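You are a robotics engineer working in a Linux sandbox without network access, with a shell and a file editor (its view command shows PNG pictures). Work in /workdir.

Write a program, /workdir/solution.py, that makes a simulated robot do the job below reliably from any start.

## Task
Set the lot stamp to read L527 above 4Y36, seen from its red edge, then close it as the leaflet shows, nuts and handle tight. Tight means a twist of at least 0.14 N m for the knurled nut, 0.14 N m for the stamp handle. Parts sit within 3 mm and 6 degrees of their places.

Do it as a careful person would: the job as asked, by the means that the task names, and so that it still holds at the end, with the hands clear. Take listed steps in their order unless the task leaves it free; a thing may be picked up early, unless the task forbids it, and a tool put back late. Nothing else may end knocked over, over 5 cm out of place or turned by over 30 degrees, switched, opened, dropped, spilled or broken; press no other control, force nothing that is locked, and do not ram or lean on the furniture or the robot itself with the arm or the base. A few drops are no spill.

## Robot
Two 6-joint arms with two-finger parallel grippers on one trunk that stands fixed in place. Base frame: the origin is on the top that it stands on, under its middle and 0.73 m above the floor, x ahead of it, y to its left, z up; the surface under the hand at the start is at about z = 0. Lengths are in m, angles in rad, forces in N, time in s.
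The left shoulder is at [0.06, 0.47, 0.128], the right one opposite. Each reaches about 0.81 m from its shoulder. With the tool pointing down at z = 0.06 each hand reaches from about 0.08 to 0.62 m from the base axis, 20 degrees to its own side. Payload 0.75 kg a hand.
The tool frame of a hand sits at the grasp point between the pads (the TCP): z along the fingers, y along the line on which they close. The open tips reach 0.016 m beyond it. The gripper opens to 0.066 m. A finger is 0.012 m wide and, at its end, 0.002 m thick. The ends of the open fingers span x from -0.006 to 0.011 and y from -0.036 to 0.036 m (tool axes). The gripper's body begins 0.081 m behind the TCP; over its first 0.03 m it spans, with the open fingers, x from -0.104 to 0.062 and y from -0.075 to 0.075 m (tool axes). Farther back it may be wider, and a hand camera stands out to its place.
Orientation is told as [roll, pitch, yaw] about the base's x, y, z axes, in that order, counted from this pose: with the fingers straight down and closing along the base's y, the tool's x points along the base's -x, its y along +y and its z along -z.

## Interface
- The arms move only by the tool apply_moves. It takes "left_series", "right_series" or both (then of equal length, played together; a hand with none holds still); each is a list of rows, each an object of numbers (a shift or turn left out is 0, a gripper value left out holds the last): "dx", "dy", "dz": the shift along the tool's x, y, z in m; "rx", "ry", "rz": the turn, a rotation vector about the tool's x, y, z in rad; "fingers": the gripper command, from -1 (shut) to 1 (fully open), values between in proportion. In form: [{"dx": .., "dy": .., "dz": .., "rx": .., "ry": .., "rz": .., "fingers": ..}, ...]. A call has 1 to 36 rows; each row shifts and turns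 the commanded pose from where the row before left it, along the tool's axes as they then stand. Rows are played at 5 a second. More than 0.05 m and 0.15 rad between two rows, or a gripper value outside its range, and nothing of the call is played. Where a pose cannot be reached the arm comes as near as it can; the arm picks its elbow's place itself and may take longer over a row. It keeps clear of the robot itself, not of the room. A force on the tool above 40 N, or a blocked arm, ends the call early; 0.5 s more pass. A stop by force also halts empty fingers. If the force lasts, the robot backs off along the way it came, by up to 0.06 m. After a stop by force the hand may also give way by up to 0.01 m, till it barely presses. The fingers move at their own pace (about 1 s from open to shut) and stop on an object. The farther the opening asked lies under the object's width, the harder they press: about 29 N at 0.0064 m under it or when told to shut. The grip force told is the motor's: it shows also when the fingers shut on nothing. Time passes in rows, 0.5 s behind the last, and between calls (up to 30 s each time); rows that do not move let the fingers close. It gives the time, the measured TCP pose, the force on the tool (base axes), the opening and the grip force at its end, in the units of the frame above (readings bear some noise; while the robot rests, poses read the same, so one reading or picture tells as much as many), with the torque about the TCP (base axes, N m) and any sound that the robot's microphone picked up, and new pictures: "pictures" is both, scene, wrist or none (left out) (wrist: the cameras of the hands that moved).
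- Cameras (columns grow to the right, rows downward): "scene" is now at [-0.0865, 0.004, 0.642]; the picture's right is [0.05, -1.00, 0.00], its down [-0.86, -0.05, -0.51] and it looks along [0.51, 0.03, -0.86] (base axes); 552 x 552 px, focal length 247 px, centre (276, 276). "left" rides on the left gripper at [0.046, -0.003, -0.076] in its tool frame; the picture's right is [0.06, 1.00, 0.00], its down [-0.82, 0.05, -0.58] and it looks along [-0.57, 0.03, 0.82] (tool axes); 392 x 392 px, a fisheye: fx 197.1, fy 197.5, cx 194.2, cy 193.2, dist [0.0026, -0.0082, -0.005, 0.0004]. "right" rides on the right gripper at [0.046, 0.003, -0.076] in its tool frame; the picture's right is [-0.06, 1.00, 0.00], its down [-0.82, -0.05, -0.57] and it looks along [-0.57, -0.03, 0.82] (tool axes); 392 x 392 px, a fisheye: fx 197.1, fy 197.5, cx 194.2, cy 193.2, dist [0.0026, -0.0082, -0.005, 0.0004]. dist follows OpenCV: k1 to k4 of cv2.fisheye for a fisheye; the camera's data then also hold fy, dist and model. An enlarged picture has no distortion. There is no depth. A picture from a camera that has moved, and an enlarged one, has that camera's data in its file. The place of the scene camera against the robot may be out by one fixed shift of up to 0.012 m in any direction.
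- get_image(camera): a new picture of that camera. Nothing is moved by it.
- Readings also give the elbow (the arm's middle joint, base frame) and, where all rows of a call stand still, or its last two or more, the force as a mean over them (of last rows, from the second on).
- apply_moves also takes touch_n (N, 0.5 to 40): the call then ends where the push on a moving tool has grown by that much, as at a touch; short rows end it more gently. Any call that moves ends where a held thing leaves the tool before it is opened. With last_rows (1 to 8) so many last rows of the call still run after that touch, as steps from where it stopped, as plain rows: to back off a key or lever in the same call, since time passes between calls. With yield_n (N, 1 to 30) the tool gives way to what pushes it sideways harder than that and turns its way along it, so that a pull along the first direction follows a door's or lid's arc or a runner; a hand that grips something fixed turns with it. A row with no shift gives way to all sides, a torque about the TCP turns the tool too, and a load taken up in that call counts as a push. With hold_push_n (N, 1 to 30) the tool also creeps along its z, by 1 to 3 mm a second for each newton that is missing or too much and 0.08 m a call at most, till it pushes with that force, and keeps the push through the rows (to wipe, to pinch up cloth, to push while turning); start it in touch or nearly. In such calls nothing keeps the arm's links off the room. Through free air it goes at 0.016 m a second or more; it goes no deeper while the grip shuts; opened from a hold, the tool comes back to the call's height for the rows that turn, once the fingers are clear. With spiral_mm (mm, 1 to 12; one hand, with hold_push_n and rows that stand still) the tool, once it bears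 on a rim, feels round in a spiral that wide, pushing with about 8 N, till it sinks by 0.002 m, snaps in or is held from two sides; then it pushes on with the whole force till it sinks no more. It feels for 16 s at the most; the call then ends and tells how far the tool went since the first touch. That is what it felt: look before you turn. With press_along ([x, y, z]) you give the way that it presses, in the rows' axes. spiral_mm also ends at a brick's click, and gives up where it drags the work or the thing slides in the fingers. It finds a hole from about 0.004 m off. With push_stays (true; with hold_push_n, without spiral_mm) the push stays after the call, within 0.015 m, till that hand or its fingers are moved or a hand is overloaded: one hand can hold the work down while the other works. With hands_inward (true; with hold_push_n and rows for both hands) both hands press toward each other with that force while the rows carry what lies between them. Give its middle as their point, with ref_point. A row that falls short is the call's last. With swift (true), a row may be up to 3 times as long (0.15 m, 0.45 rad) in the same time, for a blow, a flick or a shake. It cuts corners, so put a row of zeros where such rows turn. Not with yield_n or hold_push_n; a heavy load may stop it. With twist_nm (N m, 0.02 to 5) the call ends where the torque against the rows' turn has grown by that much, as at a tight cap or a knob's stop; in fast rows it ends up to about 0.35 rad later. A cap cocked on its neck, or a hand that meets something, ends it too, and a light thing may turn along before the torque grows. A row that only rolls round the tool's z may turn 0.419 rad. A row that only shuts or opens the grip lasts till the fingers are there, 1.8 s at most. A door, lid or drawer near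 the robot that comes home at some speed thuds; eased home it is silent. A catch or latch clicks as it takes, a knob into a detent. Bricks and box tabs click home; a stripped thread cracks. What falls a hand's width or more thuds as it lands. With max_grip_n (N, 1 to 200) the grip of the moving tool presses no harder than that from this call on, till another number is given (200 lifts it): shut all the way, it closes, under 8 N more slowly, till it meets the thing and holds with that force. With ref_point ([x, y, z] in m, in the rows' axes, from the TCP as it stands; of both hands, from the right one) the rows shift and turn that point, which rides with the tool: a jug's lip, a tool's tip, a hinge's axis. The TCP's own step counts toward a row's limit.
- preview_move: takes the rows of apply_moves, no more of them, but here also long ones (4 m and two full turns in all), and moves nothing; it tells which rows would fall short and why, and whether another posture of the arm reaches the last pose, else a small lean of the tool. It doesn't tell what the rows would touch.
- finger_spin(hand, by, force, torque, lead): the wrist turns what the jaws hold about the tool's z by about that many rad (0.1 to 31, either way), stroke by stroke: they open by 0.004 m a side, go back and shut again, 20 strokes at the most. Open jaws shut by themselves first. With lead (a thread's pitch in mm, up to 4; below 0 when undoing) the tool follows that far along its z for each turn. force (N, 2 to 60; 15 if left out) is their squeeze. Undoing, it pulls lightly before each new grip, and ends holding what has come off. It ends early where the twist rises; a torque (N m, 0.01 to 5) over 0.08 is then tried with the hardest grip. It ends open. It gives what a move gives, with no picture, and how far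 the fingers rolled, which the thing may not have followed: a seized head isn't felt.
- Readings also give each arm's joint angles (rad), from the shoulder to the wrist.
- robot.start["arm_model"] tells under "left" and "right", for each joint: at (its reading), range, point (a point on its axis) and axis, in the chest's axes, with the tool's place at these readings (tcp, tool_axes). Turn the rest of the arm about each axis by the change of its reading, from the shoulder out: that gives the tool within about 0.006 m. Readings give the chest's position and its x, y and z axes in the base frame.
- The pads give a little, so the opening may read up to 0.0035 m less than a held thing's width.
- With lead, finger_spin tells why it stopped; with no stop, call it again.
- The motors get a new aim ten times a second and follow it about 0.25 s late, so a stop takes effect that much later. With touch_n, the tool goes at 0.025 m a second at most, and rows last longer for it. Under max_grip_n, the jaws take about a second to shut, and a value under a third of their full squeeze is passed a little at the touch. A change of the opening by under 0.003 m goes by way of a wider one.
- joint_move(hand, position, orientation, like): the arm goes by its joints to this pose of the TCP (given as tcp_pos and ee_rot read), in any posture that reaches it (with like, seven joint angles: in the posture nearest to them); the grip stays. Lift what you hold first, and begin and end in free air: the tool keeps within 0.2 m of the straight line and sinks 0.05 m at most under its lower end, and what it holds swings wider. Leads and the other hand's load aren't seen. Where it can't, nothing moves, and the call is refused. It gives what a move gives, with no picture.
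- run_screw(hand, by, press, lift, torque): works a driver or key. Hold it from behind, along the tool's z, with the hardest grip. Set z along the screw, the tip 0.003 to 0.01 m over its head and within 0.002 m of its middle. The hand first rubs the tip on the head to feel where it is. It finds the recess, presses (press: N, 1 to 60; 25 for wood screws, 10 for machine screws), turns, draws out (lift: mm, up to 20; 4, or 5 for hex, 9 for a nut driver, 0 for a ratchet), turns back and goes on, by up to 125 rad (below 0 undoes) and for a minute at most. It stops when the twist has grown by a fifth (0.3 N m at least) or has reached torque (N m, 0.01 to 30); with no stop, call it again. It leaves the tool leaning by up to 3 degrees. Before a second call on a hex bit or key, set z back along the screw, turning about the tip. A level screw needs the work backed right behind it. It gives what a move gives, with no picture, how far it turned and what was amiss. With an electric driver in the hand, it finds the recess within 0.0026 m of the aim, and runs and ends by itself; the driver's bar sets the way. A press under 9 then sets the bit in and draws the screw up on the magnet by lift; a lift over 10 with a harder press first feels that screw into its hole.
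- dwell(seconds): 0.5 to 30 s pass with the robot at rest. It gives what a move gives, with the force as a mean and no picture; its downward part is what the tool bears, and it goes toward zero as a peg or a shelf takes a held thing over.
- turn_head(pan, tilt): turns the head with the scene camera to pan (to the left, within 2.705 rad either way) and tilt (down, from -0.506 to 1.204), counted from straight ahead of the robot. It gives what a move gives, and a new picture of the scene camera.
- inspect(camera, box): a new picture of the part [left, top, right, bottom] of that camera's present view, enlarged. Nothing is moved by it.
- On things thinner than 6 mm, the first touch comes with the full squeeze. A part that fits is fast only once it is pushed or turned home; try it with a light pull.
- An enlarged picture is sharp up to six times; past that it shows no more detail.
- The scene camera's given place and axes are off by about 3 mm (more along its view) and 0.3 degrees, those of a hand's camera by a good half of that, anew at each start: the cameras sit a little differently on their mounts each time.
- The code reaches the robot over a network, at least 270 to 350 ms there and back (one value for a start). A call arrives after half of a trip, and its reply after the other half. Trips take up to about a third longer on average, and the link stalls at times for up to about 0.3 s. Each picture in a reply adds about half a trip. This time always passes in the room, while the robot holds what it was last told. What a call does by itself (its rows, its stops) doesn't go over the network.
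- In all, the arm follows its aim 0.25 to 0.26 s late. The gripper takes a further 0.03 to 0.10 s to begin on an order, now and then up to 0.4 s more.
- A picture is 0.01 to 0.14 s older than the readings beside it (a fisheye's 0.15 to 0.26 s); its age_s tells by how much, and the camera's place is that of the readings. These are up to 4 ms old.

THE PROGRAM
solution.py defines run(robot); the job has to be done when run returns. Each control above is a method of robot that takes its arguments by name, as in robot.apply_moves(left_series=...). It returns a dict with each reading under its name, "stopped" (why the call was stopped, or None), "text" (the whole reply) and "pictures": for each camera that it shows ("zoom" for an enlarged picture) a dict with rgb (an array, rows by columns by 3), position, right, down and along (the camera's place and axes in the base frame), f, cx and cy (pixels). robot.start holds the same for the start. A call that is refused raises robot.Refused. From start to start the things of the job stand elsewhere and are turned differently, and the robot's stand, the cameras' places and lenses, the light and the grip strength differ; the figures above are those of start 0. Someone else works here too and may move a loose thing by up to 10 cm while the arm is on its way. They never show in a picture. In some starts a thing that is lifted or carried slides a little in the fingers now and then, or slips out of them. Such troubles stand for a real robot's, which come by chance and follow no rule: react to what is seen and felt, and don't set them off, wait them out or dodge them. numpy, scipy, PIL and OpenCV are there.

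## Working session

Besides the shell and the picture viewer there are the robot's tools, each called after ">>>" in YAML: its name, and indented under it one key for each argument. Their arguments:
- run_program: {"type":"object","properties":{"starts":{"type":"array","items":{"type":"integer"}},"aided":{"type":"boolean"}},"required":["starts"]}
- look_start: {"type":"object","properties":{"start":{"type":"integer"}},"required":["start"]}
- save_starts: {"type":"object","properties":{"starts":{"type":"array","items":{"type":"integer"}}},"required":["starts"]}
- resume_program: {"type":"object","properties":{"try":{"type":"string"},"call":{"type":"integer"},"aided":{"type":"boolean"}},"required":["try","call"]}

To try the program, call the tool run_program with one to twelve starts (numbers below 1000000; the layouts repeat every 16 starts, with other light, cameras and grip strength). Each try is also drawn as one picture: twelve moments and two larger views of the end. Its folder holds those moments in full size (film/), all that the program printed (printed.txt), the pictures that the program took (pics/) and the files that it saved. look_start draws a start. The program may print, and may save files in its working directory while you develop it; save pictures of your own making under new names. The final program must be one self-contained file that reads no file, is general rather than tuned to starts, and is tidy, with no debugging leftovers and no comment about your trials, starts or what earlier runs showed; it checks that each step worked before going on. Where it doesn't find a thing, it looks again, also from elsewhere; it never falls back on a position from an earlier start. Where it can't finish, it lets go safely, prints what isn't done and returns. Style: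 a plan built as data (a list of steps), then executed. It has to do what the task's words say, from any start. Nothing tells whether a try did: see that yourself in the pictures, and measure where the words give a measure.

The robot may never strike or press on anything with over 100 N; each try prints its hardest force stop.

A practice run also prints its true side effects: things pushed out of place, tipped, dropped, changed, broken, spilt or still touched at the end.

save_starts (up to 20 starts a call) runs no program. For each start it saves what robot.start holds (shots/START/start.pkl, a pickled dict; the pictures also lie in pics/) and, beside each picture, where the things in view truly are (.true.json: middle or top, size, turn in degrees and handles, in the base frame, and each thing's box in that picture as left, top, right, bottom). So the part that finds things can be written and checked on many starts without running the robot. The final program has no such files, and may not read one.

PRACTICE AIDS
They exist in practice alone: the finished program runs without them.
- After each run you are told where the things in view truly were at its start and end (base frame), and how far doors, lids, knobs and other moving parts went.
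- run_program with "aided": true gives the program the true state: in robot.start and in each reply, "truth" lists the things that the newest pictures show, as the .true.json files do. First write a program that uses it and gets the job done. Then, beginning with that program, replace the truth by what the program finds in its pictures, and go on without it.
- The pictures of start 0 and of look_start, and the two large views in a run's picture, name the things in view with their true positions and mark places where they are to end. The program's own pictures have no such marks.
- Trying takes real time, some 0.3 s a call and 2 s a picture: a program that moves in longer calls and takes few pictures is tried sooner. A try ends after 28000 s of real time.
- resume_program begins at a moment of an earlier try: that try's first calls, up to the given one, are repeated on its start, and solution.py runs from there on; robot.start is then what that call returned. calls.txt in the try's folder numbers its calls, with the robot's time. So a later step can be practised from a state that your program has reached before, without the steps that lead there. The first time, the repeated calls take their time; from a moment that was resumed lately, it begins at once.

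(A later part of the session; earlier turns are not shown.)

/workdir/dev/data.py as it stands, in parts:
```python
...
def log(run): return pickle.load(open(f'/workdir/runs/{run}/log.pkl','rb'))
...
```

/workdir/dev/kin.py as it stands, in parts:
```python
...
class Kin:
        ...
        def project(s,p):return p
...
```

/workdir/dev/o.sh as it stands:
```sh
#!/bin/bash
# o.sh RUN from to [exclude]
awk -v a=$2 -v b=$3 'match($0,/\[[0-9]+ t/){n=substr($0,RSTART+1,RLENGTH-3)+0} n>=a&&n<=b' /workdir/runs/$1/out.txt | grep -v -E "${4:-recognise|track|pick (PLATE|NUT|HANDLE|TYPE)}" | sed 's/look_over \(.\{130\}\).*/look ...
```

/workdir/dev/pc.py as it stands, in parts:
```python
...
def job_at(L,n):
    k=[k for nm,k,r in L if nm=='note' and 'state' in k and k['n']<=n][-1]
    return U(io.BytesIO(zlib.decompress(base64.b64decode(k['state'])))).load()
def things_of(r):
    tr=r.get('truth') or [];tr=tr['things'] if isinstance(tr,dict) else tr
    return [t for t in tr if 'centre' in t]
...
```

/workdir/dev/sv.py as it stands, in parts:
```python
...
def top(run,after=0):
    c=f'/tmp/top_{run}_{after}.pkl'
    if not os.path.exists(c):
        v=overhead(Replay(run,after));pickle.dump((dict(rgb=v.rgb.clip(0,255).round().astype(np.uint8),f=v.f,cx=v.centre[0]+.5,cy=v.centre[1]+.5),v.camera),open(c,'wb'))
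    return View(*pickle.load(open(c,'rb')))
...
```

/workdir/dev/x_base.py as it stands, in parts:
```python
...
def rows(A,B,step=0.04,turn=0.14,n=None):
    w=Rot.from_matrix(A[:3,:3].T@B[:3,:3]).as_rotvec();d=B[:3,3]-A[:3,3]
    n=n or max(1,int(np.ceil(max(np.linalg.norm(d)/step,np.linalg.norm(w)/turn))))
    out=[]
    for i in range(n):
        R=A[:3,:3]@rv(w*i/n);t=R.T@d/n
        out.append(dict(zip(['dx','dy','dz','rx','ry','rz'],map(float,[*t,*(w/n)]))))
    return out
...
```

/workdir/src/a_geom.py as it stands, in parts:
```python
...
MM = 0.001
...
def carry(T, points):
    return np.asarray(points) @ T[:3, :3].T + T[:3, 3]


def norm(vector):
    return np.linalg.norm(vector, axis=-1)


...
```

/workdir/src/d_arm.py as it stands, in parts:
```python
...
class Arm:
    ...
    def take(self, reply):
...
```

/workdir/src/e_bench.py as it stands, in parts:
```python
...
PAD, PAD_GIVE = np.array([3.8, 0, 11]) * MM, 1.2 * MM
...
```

```bash
cd /workdir/dev; N=60 python3 tw.py 021_start126 "run the" tighten ease probe 2>&1 | fold -w 220; ./o.sh 021_start126 930 1000 | tail -40
```

```text
126 run the first nut  164/150:4(1.9 x66) 1/0:1(1.9 x83) | 17/7:-2(0.6 x0) 51/52:9(0.6 x1) 86/86:-0(0.6 x0) 86/86:6(0.6 x-0) 58/58:7(0.6 x0) | 17/18:1(1.9 x0) 51/51:-1(1.9 x0) 86/86:5(1.9 x1) 86/86:4(1.9 x1) 58/58:4(1.9 
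x1) | 17/12:3(0.6 x0) 51/51:-0(0.6 x1) 86/84:6(0.6 x2) 86/86:6(0.6 x2) 57/57:6(0.6 x1) | 17/17:5(1.9 x-0) 52/52:2(1.9 x0) 86/86:4(1.9 x1) 86/86:6(1.9 x1) 58/57:6(1.9 x1) | 17/10:4(0.6 x1) 51/50:4(0.6 x1) 86/85:6(0.6 x2) 
86/86:2(0.6 x2) 57/57:2(0.6 x1) | 17/17:4(1.9 x-0) 51/52:2(1.9 x0) 86/86:7(1.9 x1) 86/87:4(1.9 x1) 57/58:7(1.9 x1) | 17/8:4(0.6 x1) 51/52:3(0.6 x1) 86/84:4(0.6 x2) 86/86:6(0.6 x2) 10/9:5(0.6 x2) 10/10:9(0.6 x1) 10/10:3(0
.6 x1) 10/8:4(0.6 x1) 10/10:5(0.6 x1) 9/9:5(0.6 x0) |
126 run the second nut 17/18:3(1.9 x0) 51/51:2(1.9 x0) 86/86:8(1.9 x0) 86/85:8(1.9 x1) 58/58:6(1.9 x1) | 17/9:4(0.6 x1) 51/50:1(0.6 x1) 86/86:2(0.6 x1) 86/85:4(0.6 x1) 10/9:-2(0.6 x1) 10/10:3(0.6 x1) 10/10:3(0.6 x1) 10/9
:4(0.6 x1) 10/10:4(0.6 x1) 9/10:3(0.6 x-0) | 9/10:3(1.9 x-0) 10/9:2(1.9 x0) 9/10:5(1.9 x-0) 9/9:3(1.9 x0) 10/10:5(1.9 x0) 10/10:7(1.9 x0) 9/9:5(1.9 x0) 10/10:5(1.9 x0) 9/9:4(1.9 x0) 10/10:5(1.9 x-0) 9/9:3(1.9 x0) 10/10:0
(1.9 x0) 10/10:5(1.9 x-1) 10/9:1(1.9 x-1) 9/10:9(1.9 x-1) 10/9:8(1.9 x-1) 9/10:8(1.9 x-1) 9/9:6(1.9 x-0) 9/10:1(1.9 x-0) 9/9:6(1.9 x-0) 9/9:8(1.9 x-0) 9/9:10(1.9 x0) 8/8:13(1.9 x0) 4/4:15(1.9 x0) 3/2:15(1.9 x0) 2/0:18(1.
9 x0) 2/1:11(1.9 x0) 6/0:12(1.9 x-0) 6/1:9(1.7 x-0) 10/1:-4(0.8 x2) 10/6:2(0.6 x2) 9/8:12(0.6 x2) 6/5:7(0.6 x2) 9/10:7(0.6 x2) 10/9:8(0.6 x2) 4/5:12(0.6 x2) | 6/0:7(1.9 x1) 10/0:-1(1.0 x1) 9/0:26(0.6 x2) 2/0:25(0.6 x2) 1
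/1:36(0.6 x2) |
126 ease the second nu -7/-1:-30(1.0 x-0) -8/-1:-24(1.7 x-0) -17/0:-7(1.9 x1) -22/-1:-34(0.8 x0) -28/-1:-7(1.7 x1) -28/-11:-26(0.8 x1) -4/-4:-12(0.8 x1) | 10/0:2(1.0 x1) 9/3:2(0.6 x1) 9/9:11(0.4 x1) 8/8:15(0.4 x2) 7/6:8(
0.4 x2) 9/9:15(0.4 x2) 7/6:17(0.4 x2) 6/6:21(0.4 x2) 4/4:18(0.4 x2) 6/5:19(0.6 x2) 5/6:20(0.6 x2) 5/5:22(0.6 x2) 4/4:24(0.4 x2) 3/3:25(0.6 x2) 3/3:26(0.6 x2) 3/2:30(0.6 x2) 2/2:26(0.6 x2) 2/2:30(0.6 x2) 2/2:26(0.6 x2) 2/
2:31(0.6 x2) 2/2:30(0.6 x2) 1/1:31(0.6 x2) |
126 tighten the second 8/0:33(0.8 x-0) 2/0:24(1.0 x0) 3/0:27(1.5 x0) 2/1:25(1.5 x1) 3/1:19(1.7 x1) 6/6:24(1.7 x1) 4/4:11(1.7 x1) 9/8:15(1.7 x0) 7/6:21(1.7 x0) 5/5:12(1.7 x0) 8/7:21(1.9 x0) 5/2:14(1.9 x-0) 7/6:13(1.9 x-0)
 7/6:15(1.9 x-1) 7/3:14(1.9 x-1) 8/1:18(1.7 x-3) 6/0:8(1.0 x-3) | 9/0:21(1.9 x0) 5/0:15(1.9 x1) 7/0:5(1.9 x1) 10/0:-1(0.8 x1) 8/0:24(0.6 x2) 3/1:30(0.8 x3) | 2/0:27(1.2 x0) 2/0:24(1.5 x0) 4/0:23(1.7 x1) 4/0:21(1.9 x1) 5/
0:14(1.9 x1) 8/0:5(1.7 x1) 10/0:-1(0.8 x1) 8/0:34(0.8 x1) 2/0:33(1.0 x1) 2/0:20(1.2 x1) 5/5:17(1.2 x1) 6/6:16(1.2 x1) 7/6:14(1.2 x1) 7/7:17(1.2 x1) 6/6:9(1.2 x0) 9/9:22(1.2 x0) 5/5:18(1.2 x1) 6/5:17(1.2 x0) 6/7:15(1.2 x-
0) 7/7:12(1.2 x-0) 8/8:12(1.2 x-0) 8/1:22(1.9 x-1) 4/0:33(1.9 x-2) 2/0:27(1.9 x-2) |
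126 tighten the first  9/0:34(0.8 x0) 2/1:36(0.8 x0) 2/0:34(0.8 x1) 2/0:29(1.0 x1) 2/0:23(1.2 x1) 4/3:6(1.5 x1) 9/9:8(1.5 x1) 9/9:13(1.5 x1) 8/8:6(1.5 x1) 9/9:9(1.5 x1) 9/9:11(1.5 x1) 9/8:7(1.5 x1) 10/9:9(1.7 x1) 9/9:6(1
.7 x1) 9/10:11(1.7 x1) 8/8:12(1.7 x0) 8/3:22(1.9 x-0) 4/0:18(1.9 x-0) 6/2:14(1.9 x-1) 7/0:10(1.5 x-2) 9/-2:7(0.4 x-1) 9/9:17(0.4 x-2) 6/5:10(0.6 x-2) 9/5:18(0.8 x-1) 5/2:35(0.8 x-1) |
126 probe 0 1/0:3(0.8 x-0) 1/0:-0(0.8 x-0) 1/0:10(0.6 x-0) 1/0:17(0.6 x-0) 1/1:16(0.6 x-0) 1/1:16(0.6 x-0) 0/0:14(0.6 x-1) 1/1:18(0.6 x-1) 1/1:10(0.6 x-1) 1/1:16(0.6 x-0) |
126 probe 1 1/0:2(1.7 x-0) 1/0:1(1.7 x-0) 1/0:-8(1.5 x0) 1/0:2(1.5 x0) 1/0:-3(1.5 x0) 1/0:-0(1.5 x0) 1/0:2(1.2 x1) 1/0:0(1.2 x1) 1/0:-3(1.2 x1) 1/0:-5(1.0 x1) 1/0:-8(1.0 x1) 1/0:-3(0.8 x1) 1/0:-8(0.8 x1) 1/0:-8(0.8 x1) |
126 probe 2 
[933] examine_stamp PLATE m0.83 n168 [-0.25 -2.52 -1.02 | -0.00 -0.01 0.22]
[934] examine_held HANDLE m0.68 n92 [0.48 0.18 -0.22 | 0.32 -0.73 0.01]
[936] sight PLATE m0.76 n88 [0.37 0.01 -0.03 | -0.02 0.01 0.01]
[940] aim [-0.29 0.13 0.00 | -0.02 0.22 -0.36] z3.2
[942] push_home handle False [-0.60 0.04 7.44 | -0.34 0.47 -0.34] o36.3 F[-2.8 -6.4  8.5] M0.03
[957] aim [0.23 -0.13 0.00 | -0.19 -0.01 0.05] z2.8
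[958] push_home handle False [-0.72 0.62 14.34 | 0.10 -0.13 0.05] o36.3 F[-0.3 -1.9 10. ] M0.02
[962] examine_stamp PLATE m0.85 n169 [-0.06 -2.62 -1.06 | -0.00 -0.02 0.20]
[963] examine_held HANDLE m0.68 n89 [0.66 -0.27 -0.16 | -0.49 -1.10 0.02]
[965] sight PLATE m0.80 n88 [0.45 0.09 0.03 | -0.00 0.01 0.00]
[981] aim [-0.22 -0.27 0.00 | -0.46 0.19 0.33] z3.2
[983] push_home handle False [-0.57 -0.92 7.51 | -0.73 0.39 0.41] o36.3 F[-3.2 -9.   7.6] M0.01
[989] aim [-0.30 0.13 0.00 | -0.28 0.23 -0.04] z3.6
[990] push_home handle False [0.00 1.89 14.37 | 0.14 0.17 -0.03] o36.3 F[-0.2 -0.1 13.1] M-0.02
[994] examine_stamp PLATE m0.83 n171 [-0.04 -1.32 -0.96 | 0.01 -0.02 0.06]
[995] examine_held HANDLE m0.64 n89 [0.37 0.32 -0.17 | 0.55 -0.67 0.01]
[997] sight PLATE m0.77 n87 [0.36 0.09 -0.01 | -0.04 0.01 0.04]
```

```bash
cd /workdir/dev; cat pc.py creep.py; python3 - <<'E'
from pc import *
L=log('021_start126')
last=None
for nm,k,r in L:
    if nm=='note' and 'title' in k: print('==',k['n'],k['title'])
    T=things_of(r) if r else []
    if T and r['n']>560:
        d={t['name']:t for t in T}
        f=[t for t in T if 'back' in t['name']]
        nuts=sorted([t for t in T if 'nut' in t['name']],key=lambda t:t['name'])
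        if f and r['n']%12==0: print(r['n'],nm,np.round(np.array(f[0]['centre'])*1000,1),f[0]['yaw'],f[0]['tilt'],[ (np.round(t['centre'][2]*1000,1),t['yaw']) for t in nuts])
E
```

```text
from lib import *
import sys,base64,zlib,io
G=globals()
class U(pickle.Unpickler):
    def persistent_load(s,i): return LETTERING[i[1]] if isinstance(i,tuple) else G.get(i)
def job_at(L,n):
    k=[k for nm,k,r in L if nm=='note' and 'state' in k and k['n']<=n][-1]
    return U(io.BytesIO(zlib.decompress(base64.b64decode(k['state'])))).load()
def things_of(r):
    tr=r.get('truth') or [];tr=tr['things'] if isinstance(tr,dict) else tr
    return [t for t in tr if 'centre' in t]
if __name__=='__main__':
    run,a,b,name=sys.argv[1],int(sys.argv[2]),int(sys.argv[3]),sys.argv[4]
    L=log(run);J=job_at(L,a)
    for nm,k,r in L:
        if nm=='note' and a<=k['n']<=b and 'cam' in k and len(sys.argv)>5:print('   ',k['n'],k['by'],k['tag'],'%.2f'%k['match'],k['pose'][:3,3]/MM)
        if nm not in('apply_moves','joint_move') or not a<=r['n']<=b:continue
        h=J.hands['right_series' in k or k.get('hand')=='right'];h.take(r);p=carry(h.tool,PAD)
        t=min([t for t in things_of(r) if name in t['name']],key=lambda t:norm(p-t['centre']),default=None)
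        print(r['n'],len(k.get(h.name+'_series',[])),'pad',(p/MM).round(1),'roll %.2f o%.1f M%.2f'%(h.roll,h.opening/MM,h.twist),np.array(r[h.name+'_force']).round(),'' if t is None else '%s y%.0f t%.0f'%((np.array(t['centre'])/MM).round(1),t['yaw'],t['tilt']),(r['stopped'] or '')[28:50])
from pc import *
for d in sorted(glob.glob('../runs/%s_*'%sys.argv[1])):
    run=os.path.basename(d);L=log(run);out=[];f=f0=None
    for nm,k,r in L+[('note',{'title':'end'},{})]:
        c=[t for t in things_of(r) if 'frame' in t['name']]
        if c:f=c[0];f0=f0 or f
        if nm=='note' and 'title' in k and k['title'].split()[0] in('put','run','ease','tighten','screw','end') or nm=='note' and k.get('title')=='probe 0':
            out.append('%s %.0f/%.0f'%(k['title'][:4],wrap((f['yaw']-f0['yaw'])*DEG)/DEG,norm(np.array(f['centre'])-f0['centre'])/MM))
    print(run,' | '.join(out))
== 0 raise the hands
== 4 look over the bench
== 26 calibrate the nearer arm
== 51 calibrate the other arm
== 78 set the L
== 112 set the 5
== 143 set the 2
== 170 set the 7
== 201 set the 4
== 234 set the Y
== 267 set the 3
== 297 set the 6
== 326 proofread the types
== 337 put on the back plate
== 367 run the first nut nearly down
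== 495 run the second nut down
564 apply_moves [243.  29.  45.] -180.0 0 [(np.float64(45.0), 7.0), (np.float64(42.0), -18.0)]
576 apply_moves [243.  29.  45.] 180.0 0 [(np.float64(45.0), -119.0), (np.float64(42.0), -18.0)]
588 apply_moves [243.  29.  45.] 180.0 0 [(np.float64(44.0), 3.0), (np.float64(42.0), -18.0)]
600 apply_moves [243.  29.  45.] 180.0 0 [(np.float64(43.0), 84.0), (np.float64(42.0), -19.0)]
612 apply_moves [243.  30.  45.] 179.0 0 [(np.float64(43.0), 146.0), (np.float64(42.0), -19.0)]
624 apply_moves [243.  30.  45.] 179.0 0 [(np.float64(42.0), -121.0), (np.float64(42.0), -19.0)]
636 apply_moves [243.  29.  45.] 180.0 0 [(np.float64(42.0), -159.0), (np.float64(42.0), -18.0)]
648 apply_moves [242.  29.  45.] 180.0 0 [(np.float64(41.0), 86.0), (np.float64(42.0), -19.0)]
660 apply_moves [242.  29.  45.] 180.0 0 [(np.float64(41.0), -3.0), (np.float64(42.0), -19.0)]
672 apply_moves [242.  29.  45.] -180.0 0 [(np.float64(41.0), -47.0), (np.float64(42.0), -10.0)]
684 apply_moves [242.  29.  45.] -180.0 0 [(np.float64(41.0), -47.0), (np.float64(42.0), -8.0)]
== 685 ease the second nut and tighten the first
696 apply_moves [242.  29.  45.] -180.0 0 [(np.float64(41.0), -44.0), (np.float64(42.0), -8.0)]
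708 inspect [243.  28.  45.] -179.0 0 [(np.float64(41.0), -27.0), (np.float64(42.0), -7.0)]
720 apply_moves [243.  28.  45.] -180.0 0 [(np.float64(41.0), -26.0), (np.float64(42.0), -64.0)]
732 apply_moves [243.  28.  45.] -180.0 0 [(np.float64(41.0), -26.0), (np.float64(42.0), -98.0)]
== 735 tighten the second nut
744 apply_moves [243.  28.  45.] -180.0 0 [(np.float64(41.0), -26.0), (np.float64(42.0), -99.0)]
756 apply_moves [243.  28.  45.] -180.0 0 [(np.float64(41.0), -78.0), (np.float64(41.0), -94.0)]
768 apply_moves [243.  28.  45.] -179.0 0 [(np.float64(41.0), -59.0), (np.float64(42.0), -61.0)]
780 apply_moves [243.  28.  45.] -179.0 0 [(np.float64(41.0), -60.0), (np.float64(42.0), -61.0)]
792 apply_moves [243.  28.  45.] -180.0 0 [(np.float64(41.0), -91.0), (np.float64(42.0), -60.0)]
804 apply_moves [242.  29.  45.] -180.0 0 [(np.float64(41.0), -127.0), (np.float64(42.0), -40.0)]
== 804 tighten the first nut once more
816 apply_moves [242.  29.  45.] -180.0 0 [(np.float64(41.0), -127.0), (np.float64(42.0), -41.0)]
828 apply_moves [243.  29.  45.] 180.0 0 [(np.float64(41.0), -124.0), (np.float64(41.0), -135.0)]
== 839 screw the handle tight
840 joint_move [242.  28.  45.] 179.0 0 [(np.float64(41.0), -122.0), (np.float64(41.0), -154.0)]
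852 joint_move [242.  28.  45.] 179.0 0 [(np.float64(41.0), -122.0), (np.float64(41.0), -154.0)]
864 apply_moves [242.  25.  45.] 179.0 0 [(np.float64(41.0), -122.0), (np.float64(41.0), -154.0)]
876 apply_moves [242.  25.  45.] 179.0 0 [(np.float64(41.0), -122.0), (np.float64(41.0), -154.0)]
888 inspect [242.  22.  45.] 179.0 0 [(np.float64(41.0), -122.0), (np.float64(41.0), -154.0)]
900 apply_moves [242.  23.  45.] 179.0 1 [(np.float64(41.0), -122.0), (np.float64(42.0), -154.0)]
912 apply_moves [242.  19.  45.] 179.0 0 [(np.float64(41.0), -122.0), (np.float64(41.0), -154.0)]
924 apply_moves [242.  19.  45.] 179.0 0 [(np.float64(41.0), -122.0), (np.float64(41.0), -154.0)]
936 inspect [241.  17.  45.] 179.0 0 [(np.float64(41.0), -122.0), (np.float64(41.0), -154.0)]
948 apply_moves [241.  14.  45.] 180.0 0 [(np.float64(41.0), -122.0), (np.float64(41.0), -154.0)]
960 joint_move [241.  14.  45.] 180.0 0 [(np.float64(41.0), -122.0), (np.float64(41.0), -154.0)]
972 apply_moves [241.  14.  45.] 180.0 0 [(np.float64(41.0), -122.0), (np.float64(41.0), -154.0)]
984 apply_moves [241.  13.  45.] 180.0 0 [(np.float64(41.0), -122.0), (np.float64(41.0), -153.0)]
996 apply_moves [241.  13.  45.] 180.0 0 [(np.float64(41.0), -122.0), (np.float64(41.0), -153.0)]
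1008 apply_moves [241.   9.  45.] -180.0 0 [(np.float64(41.0), -121.0), (np.float64(41.0), -153.0)]
1020 apply_moves [241.   9.  45.] -180.0 0 [(np.float64(41.0), -121.0), (np.float64(41.0), -153.0)]
1032 apply_moves [241.   9.  45.] -180.0 0 [(np.float64(41.0), -121.0), (np.float64(41.0), -153.0)]
1044 apply_moves [241.   9.  45.] -180.0 0 [(np.float64(41.0), -121.0), (np.float64(41.0), -153.0)]
1056 apply_moves [242.   6.  45.] -180.0 0 [(np.float64(41.0), -121.0), (np.float64(41.0), -153.0)]
1068 inspect [242.   6.  45.] -180.0 0 [(np.float64(41.0), -121.0), (np.float64(41.0), -153.0)]
1080 inspect [242.   6.  45.] -180.0 0 [(np.float64(41.0), -121.0), (np.float64(41.0), -153.0)]
1092 apply_moves [242.   6.  45.] -180.0 0 [(np.float64(41.0), -121.0), (np.float64(41.0), -153.0)]
1104 apply_moves [242.   6.  45.] -180.0 0 [(np.float64(41.0), -121.0), (np.float64(41.0), -153.0)]
1116 apply_moves [242.   6.  45.] -180.0 0 [(np.float64(41.0), -121.0), (np.float64(41.0), -153.0)]
1128 inspect [242.   6.  45.] -180.0 0 [(np.float64(41.0), -121.0), (np.float64(41.0), -153.0)]
1140 inspect [242.   6.  45.] -180.0 0 [(np.float64(41.0), -121.0), (np.float64(41.0), -153.0)]
1152 joint_move [242.   6.  45.] -180.0 0 [(np.float64(41.0), -121.0), (np.float64(41.0), -153.0)]
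1164 apply_moves [242.   7.  45.] 180.0 0 [(np.float64(41.0), -121.0), (np.float64(41.0), -153.0)]
1176 apply_moves [242.   7.  45.] 180.0 0 [(np.float64(41.0), -121.0), (np.float64(41.0), -153.0)]
1188 apply_moves [242.   7.  45.] 180.0 0 [(np.float64(41.0), -121.0), (np.float64(41.0), -153.0)]
== 1195 probe 0
1200 inspect [242.   7.  45.] 180.0 0 [(np.float64(41.0), -121.0), (np.float64(41.0), -153.0)]
1212 apply_moves [242.   7.  45.] 180.0 0 [(np.float64(41.0), -120.0), (np.float64(41.0), -153.0)]
== 1220 probe 1
1224 inspect [242.   7.  45.] 180.0 0 [(np.float64(41.0), -119.0), (np.float64(41.0), -154.0)]
1236 apply_moves [242.   7.  45.] 180.0 0 [(np.float64(41.0), -119.0), (np.float64(41.0), -154.0)]
== 1244 probe 2
1248 inspect [242.   7.  45.] 180.0 0 [(np.float64(41.0), -119.0), (np.float64(41.0), -154.0)]
1260 apply_moves [242.   7.  45.] 180.0 0 [(np.float64(41.0), -119.0), (np.float64(41.0), -154.0)]
```

```bash
cd /workdir/runs; for k in type "back plate" nut handle; do for r in True False; do echo "$k $r: $(grep -h "push_home $k $r" 019_*/out.txt 020_*/out.txt 021_*/out.txt | sed 's/.*\(True\|False\) \[//' | awk '{printf "%.1f\n",$3}' | sort -n | awk '{a[NR]=$1} END{if(NR<60){for(i=1;i<=NR;i++)printf "%s ",a[i]} else {printf "n=%d ",NR; for(i=1;i<=8;i++)printf "%s ",a[i]; printf "... %s ... ",a[int(NR/2)]; for(i=NR-14;i<=NR;i++)printf "%s ",a[i]}}')"; done; done; cd ../dev; python3 pc.py 021_start126 858 876 handle v
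```

```text
type True: n=224 -1.0 -0.9 -0.6 -0.6 -0.5 -0.4 -0.4 -0.3 ... 0.5 ... 1.4 1.4 1.4 1.4 1.5 1.5 1.5 1.5 1.5 1.6 1.7 1.7 1.8 1.8 1.9 
type False: 10.0 10.4 10.5 11.0 11.1 11.1 11.2 11.4 11.4 11.7 11.8 12.0 12.1 12.1 12.1 12.2 12.3 12.3 12.4 12.4 12.8 12.9 13.2 
back plate True: 0.3 0.6 0.8 0.8 1.0 1.0 1.0 1.1 1.1 1.1 1.2 1.4 1.5 1.6 1.8 1.9 2.0 2.1 3.4 4.2 4.3 4.3 4.9 5.5 5.9 6.3 
back plate False: 6.6 7.8 7.8 8.0 8.0 8.1 8.1 8.3 8.8 9.4 10.2 10.2 10.6 10.7 10.9 11.0 16.5 17.0 17.1 17.4 17.5 17.6 17.6 17.8 18.0 18.1 18.2 18.2 18.2 18.2 18.4 18.4 19.1 19.1 22.8 22.8 23.9 23.9 
nut True: 2.2 3.1 3.8 4.6 4.8 5.3 5.6 5.7 5.8 5.8 5.9 6.0 6.1 6.1 6.2 6.2 6.2 6.2 6.2 6.3 6.4 6.4 6.4 6.4 6.4 6.5 6.6 6.6 6.6 6.6 6.7 6.7 6.7 6.7 6.7 6.8 6.8 6.9 7.0 7.0 7.2 7.3 7.4 7.4 7.4 7.4 
nut False: 7.8 8.0 8.0 13.2 
handle True: 5.3 5.6 5.7 5.8 5.8 5.9 6.0 6.0 6.0 6.1 6.1 6.1 6.2 6.2 6.3 6.3 6.5 6.5 6.5 6.6 6.6 6.7 
handle False: 6.8 7.0 7.3 7.4 7.5 7.7 7.7 7.7 7.8 8.0 12.8 13.3 13.3 13.5 13.6 14.2 14.3 14.3 14.4 14.4 14.5 14.6 
858 5 pad [246.4  29.9 106.3] roll 1.75 o36.3 M0.02 [1. 1. 2.] [243.  28.  96.] y103 t1 
859 3 pad [246.7  30.1 101.8] roll 1.75 o36.3 M0.03 [3. 8. 4.] [243.  28.  92.] y103 t0 
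860 1 pad [246.4  30.4 101.1] roll 1.75 o36.3 M-0.05 [-3. -6. -4.] [243.  29.  91.] y103 t0 
861 5 pad [245.7  30.5  93.4] roll 1.75 o36.3 M0.02 [0. 2. 8.] [242.  28.  83.] y103 t1 
862 5 pad [245.6  30.5  93.4] roll 1.75 o36.3 M0.04 [-3. -8.  9.] [242.  28.  83.] y103 t1 
863 3 pad [245.6  29.7  99.3] roll 1.75 o36.3 M0.01 [ 1.  1. -5.] [242.  27.  89.] y103 t2 
864 3 pad [246.3  30.8  99.9] roll 1.75 o36.3 M-0.04 [ 5. 15.  2.] [243.  29.  90.] y103 t2 
865 5 pad [246.3  30.9  99.9] roll 1.75 o36.3 M-0.02 [-0. -1. 12.] [243.  29.  90.] y103 t2 
866 3 pad [246.6  30.6 100.3] roll 1.75 o36.3 M0.02 [-2. -6. -3.] [243.  28.  90.] y103 t2 
867 0 pad [246.6  30.7 100.6] roll 1.75 o36.3 M-0.01 [-1. -6. -3.] [243.  29.  91.] y103 t2 
868 6 pad [270.9  15.7 129.4] roll 1.70 o36.3 M-0.00 [-1.  1. -5.] [267.  13. 119.] y103 t2 
    869 examine_stamp PLATE 0.79 [245.71  27.2   27.16]
    870 examine_held HANDLE 0.64 [271.99  14.61  90.54]
871 1 pad [271.5  15.8 131. ] roll 1.70 o36.3 M-0.01 [ 0.  2. -4.] [268.  13. 121.] y103 t2 
    872 sight PLATE 0.69 [246.42  27.18  27.13]
873 5 pad [246.2  26.7 106.2] roll 1.75 o36.3 M0.01 [1. 2. 4.] [242.  25.  96.] y103 t0 
874 3 pad [246.1  27.3  99.2] roll 1.75 o36.3 M-0.02 [-1. -3.  1.] [242.  25.  89.] y103 t0 
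875 1 pad [246.4  27.3  98.9] roll 1.75 o36.3 M0.00 [1. 3. 0.] [243.  26.  89.] y103 t0 
876 1 pad [246.3  27.5  99.1] roll 1.75 o36.3 M0.01 [ 0.  4. -3.] [243.  26.  89.] y103 t0 
```

```bash
cd /workdir/dev; for r in 113 114 115 117 118 121 125 126 127; do echo "# $r"; grep -h -E "push_home back|sits .* back|sits False|Could" ../runs/021_start$r/out.txt | cut -c1-150; done
```

```text
# 113
Could not put on the back plate: the right arm stopped in row 10 (right hand): the held thing left the tool; the commanded pose is now the measured on
   [488 t908] push_home back plate True [-0.40 -0.17 1.25 | -1.87 0.46 0.23] o25.0 F[-2.9 -9.3  4.8] M0.10
   [492 t914] sits True back plate true stamp bac [173. -45.  45.] y52 t0
Could not run the first nut nearly down: the nut has left the fingers.
# 114
   [522 t1004] push_home back plate True [0.84 -0.35 6.27 | -0.88 0.30 0.05] o25.2 F[-0.1 -1.   9.8] M0.02
   [529 t1018] sits False back plate true stamp bac [372. -18.  49.] y88 t0
   [533 t1026] sits False back plate true stamp bac [372. -18.  49.] y88 t0
   [555 t1068] push_home back plate False [0.67 -0.28 18.20 | -0.05 0.38 0.03] o25.2 F[-4.6 -7.1  5.9] M0.01
   [564 t1081] push_home back plate True [0.09 -0.29 1.48 | -0.73 0.59 0.09] o25.2 F[-0.2  0.7  8.9] M-0.02
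   [568 t1086] sits True back plate true stamp bac [372. -18.  45.] y-92 t0
# 115
   [428 t832] push_home back plate True [0.64 -0.36 0.76 | 0.92 0.88 0.06] o25.4 F[-8.8 10.4  3.1] M-0.04
   [432 t838] sits True back plate true stamp bac [429.  97.  45.] y-61 t0
Could not run the second nut down: the left arm stopped in row 15 (left hand): the held thing left the tool; the commanded pose is now the measured on
# 117
Could not set the 6: the type 6 is not where it was.
Could not put on the back plate: the right arm stopped in row 15 (right hand): the held thing left the tool; the commanded pose is now the measured on
Could not put on the back plate: the back plate is not to be seen.
Could not put on the back plate: the back plate is not to be seen.
Could not put on the back plate: the back plate is not to be seen.
Could not put on the back plate: the back plate is not to be seen.
Could not put on the back plate: the back plate is not to be seen.
Could not put on the back plate: the back plate is not to be seen.
Could not put on the back plate: the back plate is not to be seen.
# 118
Could not set the 3: the type 3 sits badly in the fingers.
   [650 t1212] push_home back plate True [0.44 0.10 1.04 | -0.90 0.85 0.07] o25.3 F[-3.4 -3.6  3.6] M0.04
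   [654 t1218] sits True back plate true stamp bac [363. -73.  45.] y89 t0
# 121
Could not set the 3: the type 3 is not where it was.
Could not put on the back plate: the right arm stopped in row 24 (right hand): the held thing left the tool; the commanded pose is now the measured on
   [494 t938] push_home back plate True [-0.69 -2.18 2.08 | 1.16 0.81 0.10] o25.2 F[-1.9  6.3  9. ] M0.03
   [499 t946] sits True back plate true stamp bac [218. 118.  45.] y-128 t0
# 125
   [525 t984] push_home back plate True [1.15 0.25 4.29 | -0.81 0.35 0.05] o25.1 F[-0.1 -4.6 10.7] M0.02
   [532 t999] sits False back plate true stamp bac [157.  28.  49.] y-81 t0
   [536 t1006] sits False back plate true stamp bac [157.  28.  49.] y-81 t0
   [564 t1050] push_home back plate False [-0.02 0.06 18.04 | -0.17 -0.01 0.13] o25.1 F[-1.1 -5.4  4.4] M0.05
   [570 t1061] push_home back plate True [0.06 -0.36 1.45 | -1.67 0.28 0.19] o25.1 F[-0.4 -2.6  8.1] M0.02
   [574 t1066] sits True back plate true stamp bac [156.  28.  45.] y-81 t0
# 126
   [363 t701] push_home back plate True [1.37 0.66 1.05 | -1.09 -0.01 -0.12] o25.3 F[ -5.3 -13.5   3.2] M0.02
   [367 t707] sits True back plate true stamp bac [242.  28.  45.] y180 t0
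Could not screw the handle tight: the handle does not go in.
# 127
Could not put on the back plate: the right hand found no free way.
Could not put on the back plate: the right hand found no free way.
   [571 t1106] push_home back plate True [0.63 0.85 1.02 | -1.57 0.55 -0.23] o25.2 F[-2.  -6.5  0.7] M0.01
   [575 t1111] sits True back plate true stamp bac [ 167. -113.   45.] y-173 t0
```

```bash
cd /workdir/dev; python3 pc.py 021_start117 448 466 back | cut -c1-140; python3 - <<'E'
from sv import *
v=top('021_start117',2)
p=v.project(np.array([0.24,-0.168,0.02])).astype(int)
cv2.imwrite('/tmp/a.png',v.rgb[max(0,p[1]-400):p[1]+400,p[0]-500:p[0]+500,::-1].clip(0,255).astype(np.uint8))
E
python3 - <<'E'
from pc import *
L=log('021_start117')
for nm,k,r in L[::-1]:
    if len(things_of(r))>12:
        for t in things_of(r): print({a:b for a,b in t.items() if a in('name','centre','yaw','tilt','size')})
        break
E
```

```text
448 0 pad [156.7 -64.4 135.3] roll -0.01 o49.9 M0.02 [-2. -6. -2.] [ 227. -272.   24.] y-94 t0 
449 17 pad [ 213.2 -284.2  127.8] roll -0.01 o49.9 M-0.02 [4. 7. 1.] [ 227. -272.   24.] y-94 t0 
451 0 pad [ 213.4 -284.7  127.3] roll -0.01 o49.9 M-0.01 [5. 6. 2.] [ 227. -272.   24.] y-94 t0 
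452 16 pad [ 223.3 -270.1   66.6] roll 0.96 o41.9 M0.03 [0. 1. 4.] [ 227. -272.   24.] y-94 t0 
454 4 pad [ 223.4 -268.5   53. ] roll 0.96 o41.9 M-0.03 [1. 0. 4.] [ 227. -272.   24.] y-94 t0 
456 4 pad [ 223.6 -269.    53.3] roll 0.96 o41.9 M-0.00 [ 5.  8. -2.] [ 227. -272.   24.] y-94 t0 
457 7 pad [ 222.2 -269.7   20.9] roll 0.96 o41.9 M-0.07 [2. 1. 4.] [ 227. -272.   24.] y-94 t0 
458 2 pad [ 222.  -269.5   20.1] roll 0.97 o25.4 M-0.03 [-0. -1.  6.] [ 227. -271.   24.] y-94 t0 
459 5 pad [ 221.9 -269.4   40.8] roll 0.96 o25.4 M0.03 [-1.  0. -9.] [ 227. -271.   45.] y-94 t0 
460 0 pad [ 222.2 -269.1   41.1] roll 0.96 o25.4 M-0.00 [-1.  2. -7.] [ 227. -271.   45.] y-94 t0 
461 19 pad [205.9 -57.4  94.4] roll 0.37 o0.0 M-0.04 [ 4. 10.  1.] [ 240. -168.   39.] y-67 t18 d): the held thing lef
462 0 pad [207.  -58.6  95.8] roll 0.37 o0.0 M-0.03 [-2. -6. -3.] [ 240. -168.   39.] y-67 t18 
463 5 pad [206.9 -58.3  96.5] roll 0.37 o0.0 M-0.02 [-2. -6. -2.] [ 240. -168.   39.] y-67 t18 
464 2 pad [206.8 -58.6  96.9] roll 0.37 o0.0 M-0.02 [-1. -2. -1.] [ 240. -168.   39.] y-67 t18 
465 2 pad [206.7 -58.4  97.1] roll 0.37 o12.1 M0.02 [-1. -3. -2.] [ 240. -168.   39.] y-67 t18 
466 8 pad [206.4 -58.4 132. ] roll 0.37 o12.1 M-0.04 [ 0. -1. -6.] [ 240. -168.   39.] y-67 t18 
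{'name': 'stamp frame', 'centre': [0.159, -0.067, 0.024], 'size': [0.152, 0.089, 0.047], 'yaw': -28.0, 'tilt': 0}
{'name': 'two type', 'centre': [0.181, -0.053, 0.015], 'size': [0.018, 0.022, 0.028], 'yaw': -28.0, 'tilt': 0}
{'name': 'three type', 'centre': [0.16, -0.091, 0.015], 'size': [0.018, 0.022, 0.028], 'yaw': -29.0, 'tilt': 0}
{'name': 'four type', 'centre': [0.12, -0.07, 0.015], 'size': [0.018, 0.022, 0.028], 'yaw': -29.0, 'tilt': 0}
{'name': 'five type', 'centre': [0.161, -0.042, 0.015], 'size': [0.018, 0.022, 0.028], 'yaw': -28.0, 'tilt': 0}
{'name': 'six type', 'centre': [0.181, -0.102, 0.015], 'size': [0.018, 0.022, 0.028], 'yaw': -29.0, 'tilt': 0}
{'name': 'seven type', 'centre': [0.201, -0.064, 0.015], 'size': [0.018, 0.022, 0.028], 'yaw': -28.0, 'tilt': 0}
{'name': 'letter l type', 'centre': [0.14, -0.031, 0.015], 'size': [0.018, 0.022, 0.028], 'yaw': -28.0, 'tilt': 0}
{'name': 'letter y type', 'centre': [0.14, -0.081, 0.015], 'size': [0.018, 0.022, 0.028], 'yaw': -28.0, 'tilt': 0}
{'name': 'stamp back plate', 'centre': [0.24, -0.168, 0.039], 'size': [0.152, 0.08, 0.032], 'yaw': -67.0, 'tilt': 18}
{'name': 'knurled nut', 'centre': [0.397, -0.075, 0.007], 'size': [0.022, 0.022, 0.013], 'yaw': -170.0, 'tilt': 0}
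{'name': 'knurled nut', 'centre': [0.435, -0.032, 0.007], 'size': [0.022, 0.022, 0.013], 'yaw': -115.0, 'tilt': 0}
{'name': 'stamp handle', 'centre': [0.382, -0.402, 0.037], 'size': [0.038, 0.038, 0.058], 'yaw': 102.0, 'tilt': 0}
{'name': 'lot stamp parts board', 'centre': [0.329, -0.38, 0.004], 'size': [0.27, 0.29, 0.008], 'yaw': -89.0, 'tilt': 0}
{'name': 'letter m type', 'centre': [0.248, 0.305, 0.022], 'size': [0.018, 0.022, 0.028], 'yaw': -90.0, 'tilt': 0}
{'name': 'blue jersey', 'centre': [0.091, -0.84, 0.022]}
```

View /tmp/a.png

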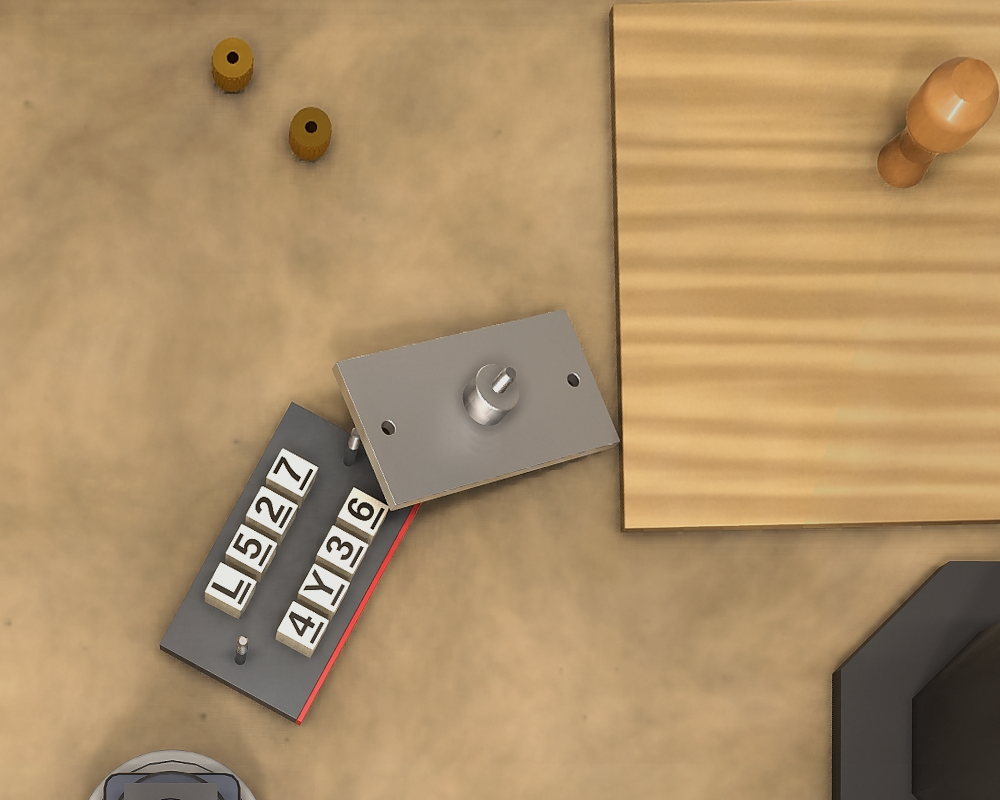

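```bash
cd /workdir/dev; cat lib.py; cat > t80.py <<'E'
from pc import *
for d in sorted(glob.glob('../runs/0*')):
    run=os.path.basename(d)
    if not os.path.exists(d+'/log.pkl') or int(run[:3])<14: continue
    L=log(run);prev={};ev=[]
    w={'left':0.066,'right':0.066}
    for nm,k,r in L:
        if 'left_gripper_width' not in r: continue
        T=things_of(r)
        for s in w:
            o=r[s+'_gripper_width']
            if o<0.004 and w[s]>0.012 and not any('fingers' in row for row in k.get(s+'_series',[])):
                p=np.array(lastp[s]);t=min(prevT,key=lambda t:norm(p-t['centre'])) if prevT else None
                now=[u for u in T if t and u['name']==t['name']]
                ev.append('%d %s %s z%.0f->%s'%(r['n'],s,t and t['name'],r[s+'_tcp_pos'][2]*1000,[(round(u['centre'][2]*1000),u.get('tilt')) for u in now]))
            w[s]=o
        lastp={s:r[s+'_tcp_pos'] for s in w}
        if T:prevT=T
    print(run,len(L),ev)
E
python3 t80.py
```

```text
import glob as _g
from data import *
for _f in sorted(_g.glob('/workdir/src/*.py')):
    exec(compile(open(_f).read(),_f,'exec'))
np.set_printoptions(precision=2,suppress=True,linewidth=200)
def draw(view,items,k=2,crop=None):
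    im=cv2.resize(view.rgb,None,fx=k,fy=k,interpolation=cv2.INTER_CUBIC).clip(0,255).astype(np.uint8) if crop is None else None
    o=np.zeros(2)
    if crop is not None:
        c,h=crop;o=np.rint(view.project(c)).astype(int)-h
        im=cv2.resize(cv2.getRectSubPix(view.rgb,(2*h,2*h),(float(o[0]+h-.5),float(o[1]+h-.5))),None,fx=k,fy=k,interpolation=cv2.INTER_CUBIC).clip(0,255).astype(np.uint8)
    for n,it in enumerate(items):
        col=[(0,255,0),(255,0,255),(0,255,255),(255,255,0)][n%4]
        for p in view.outline(*it)[1]:
            q=(p-o+.5)*k-.5
            cv2.circle(im,(int(q[0]*16),int(q[1]*16)),10,col,-1,cv2.LINE_AA,4)
    return im
def show6(v): return '[%6.2f %6.2f %6.2f | %5.2f %5.2f %5.2f]'%(*(v[:3]/MM),*(v[3:]/DEG))
def label(im,t):
    im=np.ascontiguousarray(im);cv2.putText(im,t,(3,14),0,.45,(255,255,0),1,cv2.LINE_AA);return im
class Fake:
    def __init__(s,L): s.start=L[0][2]
def notes(run):
    L=log(run);P=sorted(glob.glob(f'/workdir/runs/{run}/pics/*_zoom.png'),key=lambda p:int(os.path.basename(p).split('_')[0]));out=[];f=None
    P=iter(P[max(0,len(P)-sum(n=='inspect' for n,_,_ in L)):])
    for n,k,r in L:
        if n=='inspect':f=next(P,None);r['file']=f
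        if n=='note':out.append(dict(k,file=f))
    return L,out
014_start8 355 []
015_start32 24 []
015_start34 26 []
015_start36 27 []
015_start38 26 []
015_start39 24 []
015_start40 26 []
015_start41 27 []
015_start42 24 []
015_start43 25 []
015_start47 26 []
016_start48 799 []
016_start50 1212 []
016_start51 751 []
016_start53 493 []
016_start56 277 []
016_start59 155 []
017_start59 76 []
018_start64 1166 ['701 right knurled nut z57->[(41, 0), (42, 0)]', '742 right knurled nut z48->[(41, 0), (42, 0)]']
018_start67 1363 ['407 right stamp back plate z80->[(24, 0)]', '501 left knurled nut z96->[(7, 180), (7, 0)]']
018_start69 1156 []
018_start70 1304 ['686 right knurled nut z91->[(18, 90), (42, 0)]']
018_start75 887 []
018_start76 1776 []
019_start81 1179 []
019_start82 1338 []
019_start83 1493 []
019_start85 1423 []
019_start91 1185 []
019_start92 943 []
019_start93 1100 []
019_start94 871 []
020_start100 1216 []
020_start102 1411 []
020_start103 1175 []
020_start104 1143 []
020_start105 1474 ['594 left knurled nut z56->[(15, 0), (45, 0)]']
020_start106 647 ['418 left knurled nut z102->[(15, 0), (7, 180)]']
020_start108 1265 []
020_start109 1681 ['1052 left knurled nut z52->[(45, 0), (41, 1)]', '1104 right knurled nut z56->[(45, 0), (41, 1)]', '1142 left knurled nut z58->[(45, 0), (41, 1)]', '1232 right knurled nut z55->[(44, 0), (40, 0)]', '1275 left knurled nut z57->[(44, 0), (40, 0)]', '1336 left knurled nut z57->[(44, 0), (40, 0)]', '1390 left knurled nut z57->[(44, 0), (41, 0)]']
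020_start110 1613 ['1037 right knurled nut z52->[(41, 0), (41, 0)]', '1105 right stamp handle z78->[(18, 81)]']
020_start111 1723 ['768 right stamp back plate z107->[(16, 0)]']
020_start96 1235 []
021_start113 1438 ['432 right stamp back plate z107->[(22, 4)]', '507 right knurled nut z41->[(15, 0), (7, 0)]']
021_start114 1425 []
021_start115 1466 ['602 left knurled nut z85->[(42, 0), (10, 90)]']
021_start117 1340 ['461 right stamp back plate z104->[(39, 18)]']
021_start118 1506 []
021_start121 1423 ['441 right stamp back plate z90->[(16, 0)]']
021_start122 7 []
021_start123 7 []
021_start124 7 []
021_start125 1434 []
021_start126 1489 []
021_start127 1606 []
```

```bash
cd /workdir/dev; cat > t81.py <<'E'
from pc import *
for run in sys.argv[1:]:
    L=log(run);J=job_at(L,200);w={'left':0.066,'right':0.066};out=[]
    for nm,k,r in L:
        if nm!='apply_moves' or r['n']<80: continue
        h=J.hands['right_series' in k];s=h.name;rows=k[s+'_series'];o=r[s+'_gripper_width']
        if rows[0].get('fingers')==-1 and r[s+'_tcp_pos'][2]<0.045:
            h.take(r);p=carry(h.tool,PAD);t=min(things_of(r),key=lambda t:norm(p-t['centre']))
            out.append('%d%s %s %s o%.1f'%(r['n'],s[0],t['name'].split()[-1],((p-t['centre'])/MM).round().astype(int),o/MM))
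        if o<0.004 and w[s]>0.012: out.append('SLIP %d %s'%(r['n'],[l for l in r['text'].split('\n') if 'sound' in l or 'stopped' in l]))
        w[s]=o
    print(run,'; '.join(out[-12:]))
E
python3 t81.py 018_start67 018_start70 020_start105 020_start106 020_start111 021_start113 021_start115 021_start117 021_start121 | sed 's/the commanded pose is now the measured one//g'
```

```text
Traceback (most recent call last):
  File "/workdir/dev/t81.py", line 3, in <module>
    L=log(run);J=job_at(L,200);w={'left':0.066,'right':0.066};out=[]
                 ~~~~~~^^^^^^^
  File "/workdir/dev/pc.py", line 8, in job_at
    return U(io.BytesIO(zlib.decompress(base64.b64decode(k['state'])))).load()
           ~~~~~~~~~~~~~~~~~~~~~~~~~~~~~~~~~~~~~~~~~~~~~~~~~~~~~~~~~~~~~~~~~^^
_pickle.UnpicklingError: NEWOBJ class argument must be a type, not NoneType
```

```bash
cd /workdir/dev; python3 t81.py 020_start105 020_start106 020_start111 021_start113 021_start115 021_start117 021_start121 | sed 's/the commanded pose is now the measured one//g'
```

```text
020_start105 211r type [ 6 -3 -5] o17.2; 234l type [-1 -1  2] o21.1; 268l type [ 0 -1  2] o21.1; 314l type [ 0 -1  3] o21.1; 369l type [ 1 -1  3] o21.1; 409l type [-1 -1  2] o21.1; 455r plate [ 2  1 -5] o25.1; 475l plate [-1  0 -6] o25.4; 506r nut [ 0 -1 -3] o20.4; 526l nut [-1  0 -3] o20.0; SLIP 594 ['stopped in row 17 (left hand): the held thing left the tool; ']; 692r nut [ 0 -1 -2] o19.8
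020_start106 121l type [1 1 6] o20.7; 149l type [0 0 5] o20.7; 180l type [ 3  6 -1] o20.7; 202l type [0 0 6] o20.7; 234l type [0 1 5] o20.7; 269r type [-1  0  4] o20.7; 300l type [1 1 6] o20.7; 335l type [1 1 7] o20.7; 380r plate [-2  1 -3] o25.3; 415l nut [0 0 3] o19.6; SLIP 418 ['stopped in row 9 (left hand): the held thing left the tool; ']; 458r nut [0 0 1] o19.4
020_start111 328l type [-2  1  3] o20.7; 347r type [3 0 5] o20.7; 382l type [-2 -1  6] o16.8; 402r type [2 0 5] o20.7; 439r type [ 3 -1  1] o20.7; 481r plate [ 0  0 -4] o25.2; 765r plate [ 3  0 -4] o25.2; SLIP 768 ['stopped in row 9 (right hand): the held thing left the tool; ']; 814r plate [ 4  1 -4] o25.2; 844r nut [ 2  0 -1] o20.7; 968l nut [-2  3 -2] o19.3; 990r nut [ 2 -1 -2] o20.7
021_start113 270r type [-3  3  3] o20.9; 304l type [-12   4   2] o20.9; 325l type [-3  7 -2] o20.9; 345l type [-5  1  5] o20.9; 388l type [-3  1  6] o20.9; 429r plate [ 2  3 -3] o25.2; SLIP 432 ['stopped in row 10 (right hand): the held thing left the tool; ']; 468r plate [ 2  3 -3] o25.0; 506r nut [0 6 1] o20.9; SLIP 507 []; 547r nut [0 6 3] o20.7; 709r nut [ 1  5 -1] o19.6
021_start115 292l type [2 0 6] o21.1; 323l type [ 0  5 -2] o17.2; 345l type [1 0 4] o21.1; 388r plate [12  7 -2] o25.1; 408l plate [ 1  0 -4] o25.4; 443l nut [1 0 1] o20.8; 579r nut [9 4 1] o20.5; 599l nut [1 0 1] o20.8; SLIP 602 ['stopped in row 15 (left hand): the held thing left the tool; ']; 636r nut [7 3 0] o19.5; 653r nut [ 5  4 -1] o19.5; 673l nut [ 2 -1  2] o19.5
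021_start117 91l type [ 1 -5  5] o20.9; 123l type [0 0 5] o20.9; 161l type [ 0 -3  4] o20.9; 198l type [ 0 -1  6] o20.9; 240l type [ 0 -3  4] o20.9; 272l type [-1 -3  4] o20.9; 305l type [ 1 -3  5] o16.9; 324r type [-6  1  5] o20.9; 367l type [ 2 -3  5] o20.9; 417r type [-5  1  5] o20.9; 458r plate [-5  1 -4] o25.4; SLIP 461 ['stopped in row 15 (right hand): the held thing left the tool; ']
021_start121 216r type [ 8 -4 -1] o16.8; 242l type [ 5  2 10] o20.7; 270l type [2 3 6] o20.7; 300l type [2 3 7] o20.7; 358l type [0 4 7] o20.7; 391l type [2 3 7] o20.7; 438r plate [ 4 -1 -3] o24.9; SLIP 441 ['stopped in row 24 (right hand): the held thing left the tool; ']; 481l plate [6 0 0] o25.2; 515r nut [ 5 -2  1] o20.2; 536l nut [6 2 1] o20.4; 681r nut [ 3 -2  0] o19.6
```

```bash
cd /workdir/dev; sed -i '1s/$/,sys/' t82.py; python3 t82.py 021_start113 0 | tee /tmp/before.txt
```

```text
import peak 100 MB now 100 MB cpu 0.7
overhead peak 287 MB now 227 MB cpu 3.1
survey peak 481 MB now 401 MB cpu 3.9
fixtures peak 481 MB now 373 MB cpu 4.2
boards peak 481 MB now 399 MB cpu 4.5
frame peak 481 MB now 399 MB cpu 7.2
back plate peak 481 MB now 405 MB cpu 7.5
handle peak 481 MB now 405 MB cpu 7.7
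nut peak 481 MB now 405 MB cpu 8.9
type peak 481 MB now 407 MB cpu 10.5
[736.9  -9.7   0. ] 0.0
[533.9   9.6  -0. ] -0.0735275539476159
[381.1 322.5  -0. ] -0.1820816605629972
[ 376.9 -301.2   -0. ] 0.05434787558553334
[381.1 322.5  -0. ] -0.1820816605629972
frame [173.9 -47.7  22.4] 52 1 m0.00
back plate [ 219.5 -311.7   12.8] 147 5 m0.67
handle [ 131.8 -182.    29. ] 2 0 m0.64
nut [470.9 -56.8   6.4] -0 0 m0.65
nut [ 413.  -327.3   14.4] 0 0 m0.55
type L [283.2 115.5  15.5] 103 0 m0.90
type 5 [266.6 396.1  23.5] 155 0 m0.87
type 6 [131.3 193.9  15.4] 14 0 m0.79
type Y [204.3  76.9  15.4] 90 0 m0.78
type 2 [450.4  49.4  15.3] -44 0 m0.75
type 7 [515.2 339.8  23.5] -103 0 m0.77
type 4 [428.2 364.9  23.5] -9 0 m0.75
type M [295.4 352.2  23.4] -89 0 m0.75
type 8 [379.5 292.2  23.4] -90 0 m0.75
type 9 [379.3 232.3  23.5] -90 0 m0.69
type [183.8 291.    9. ] 58 90 m0.46
```

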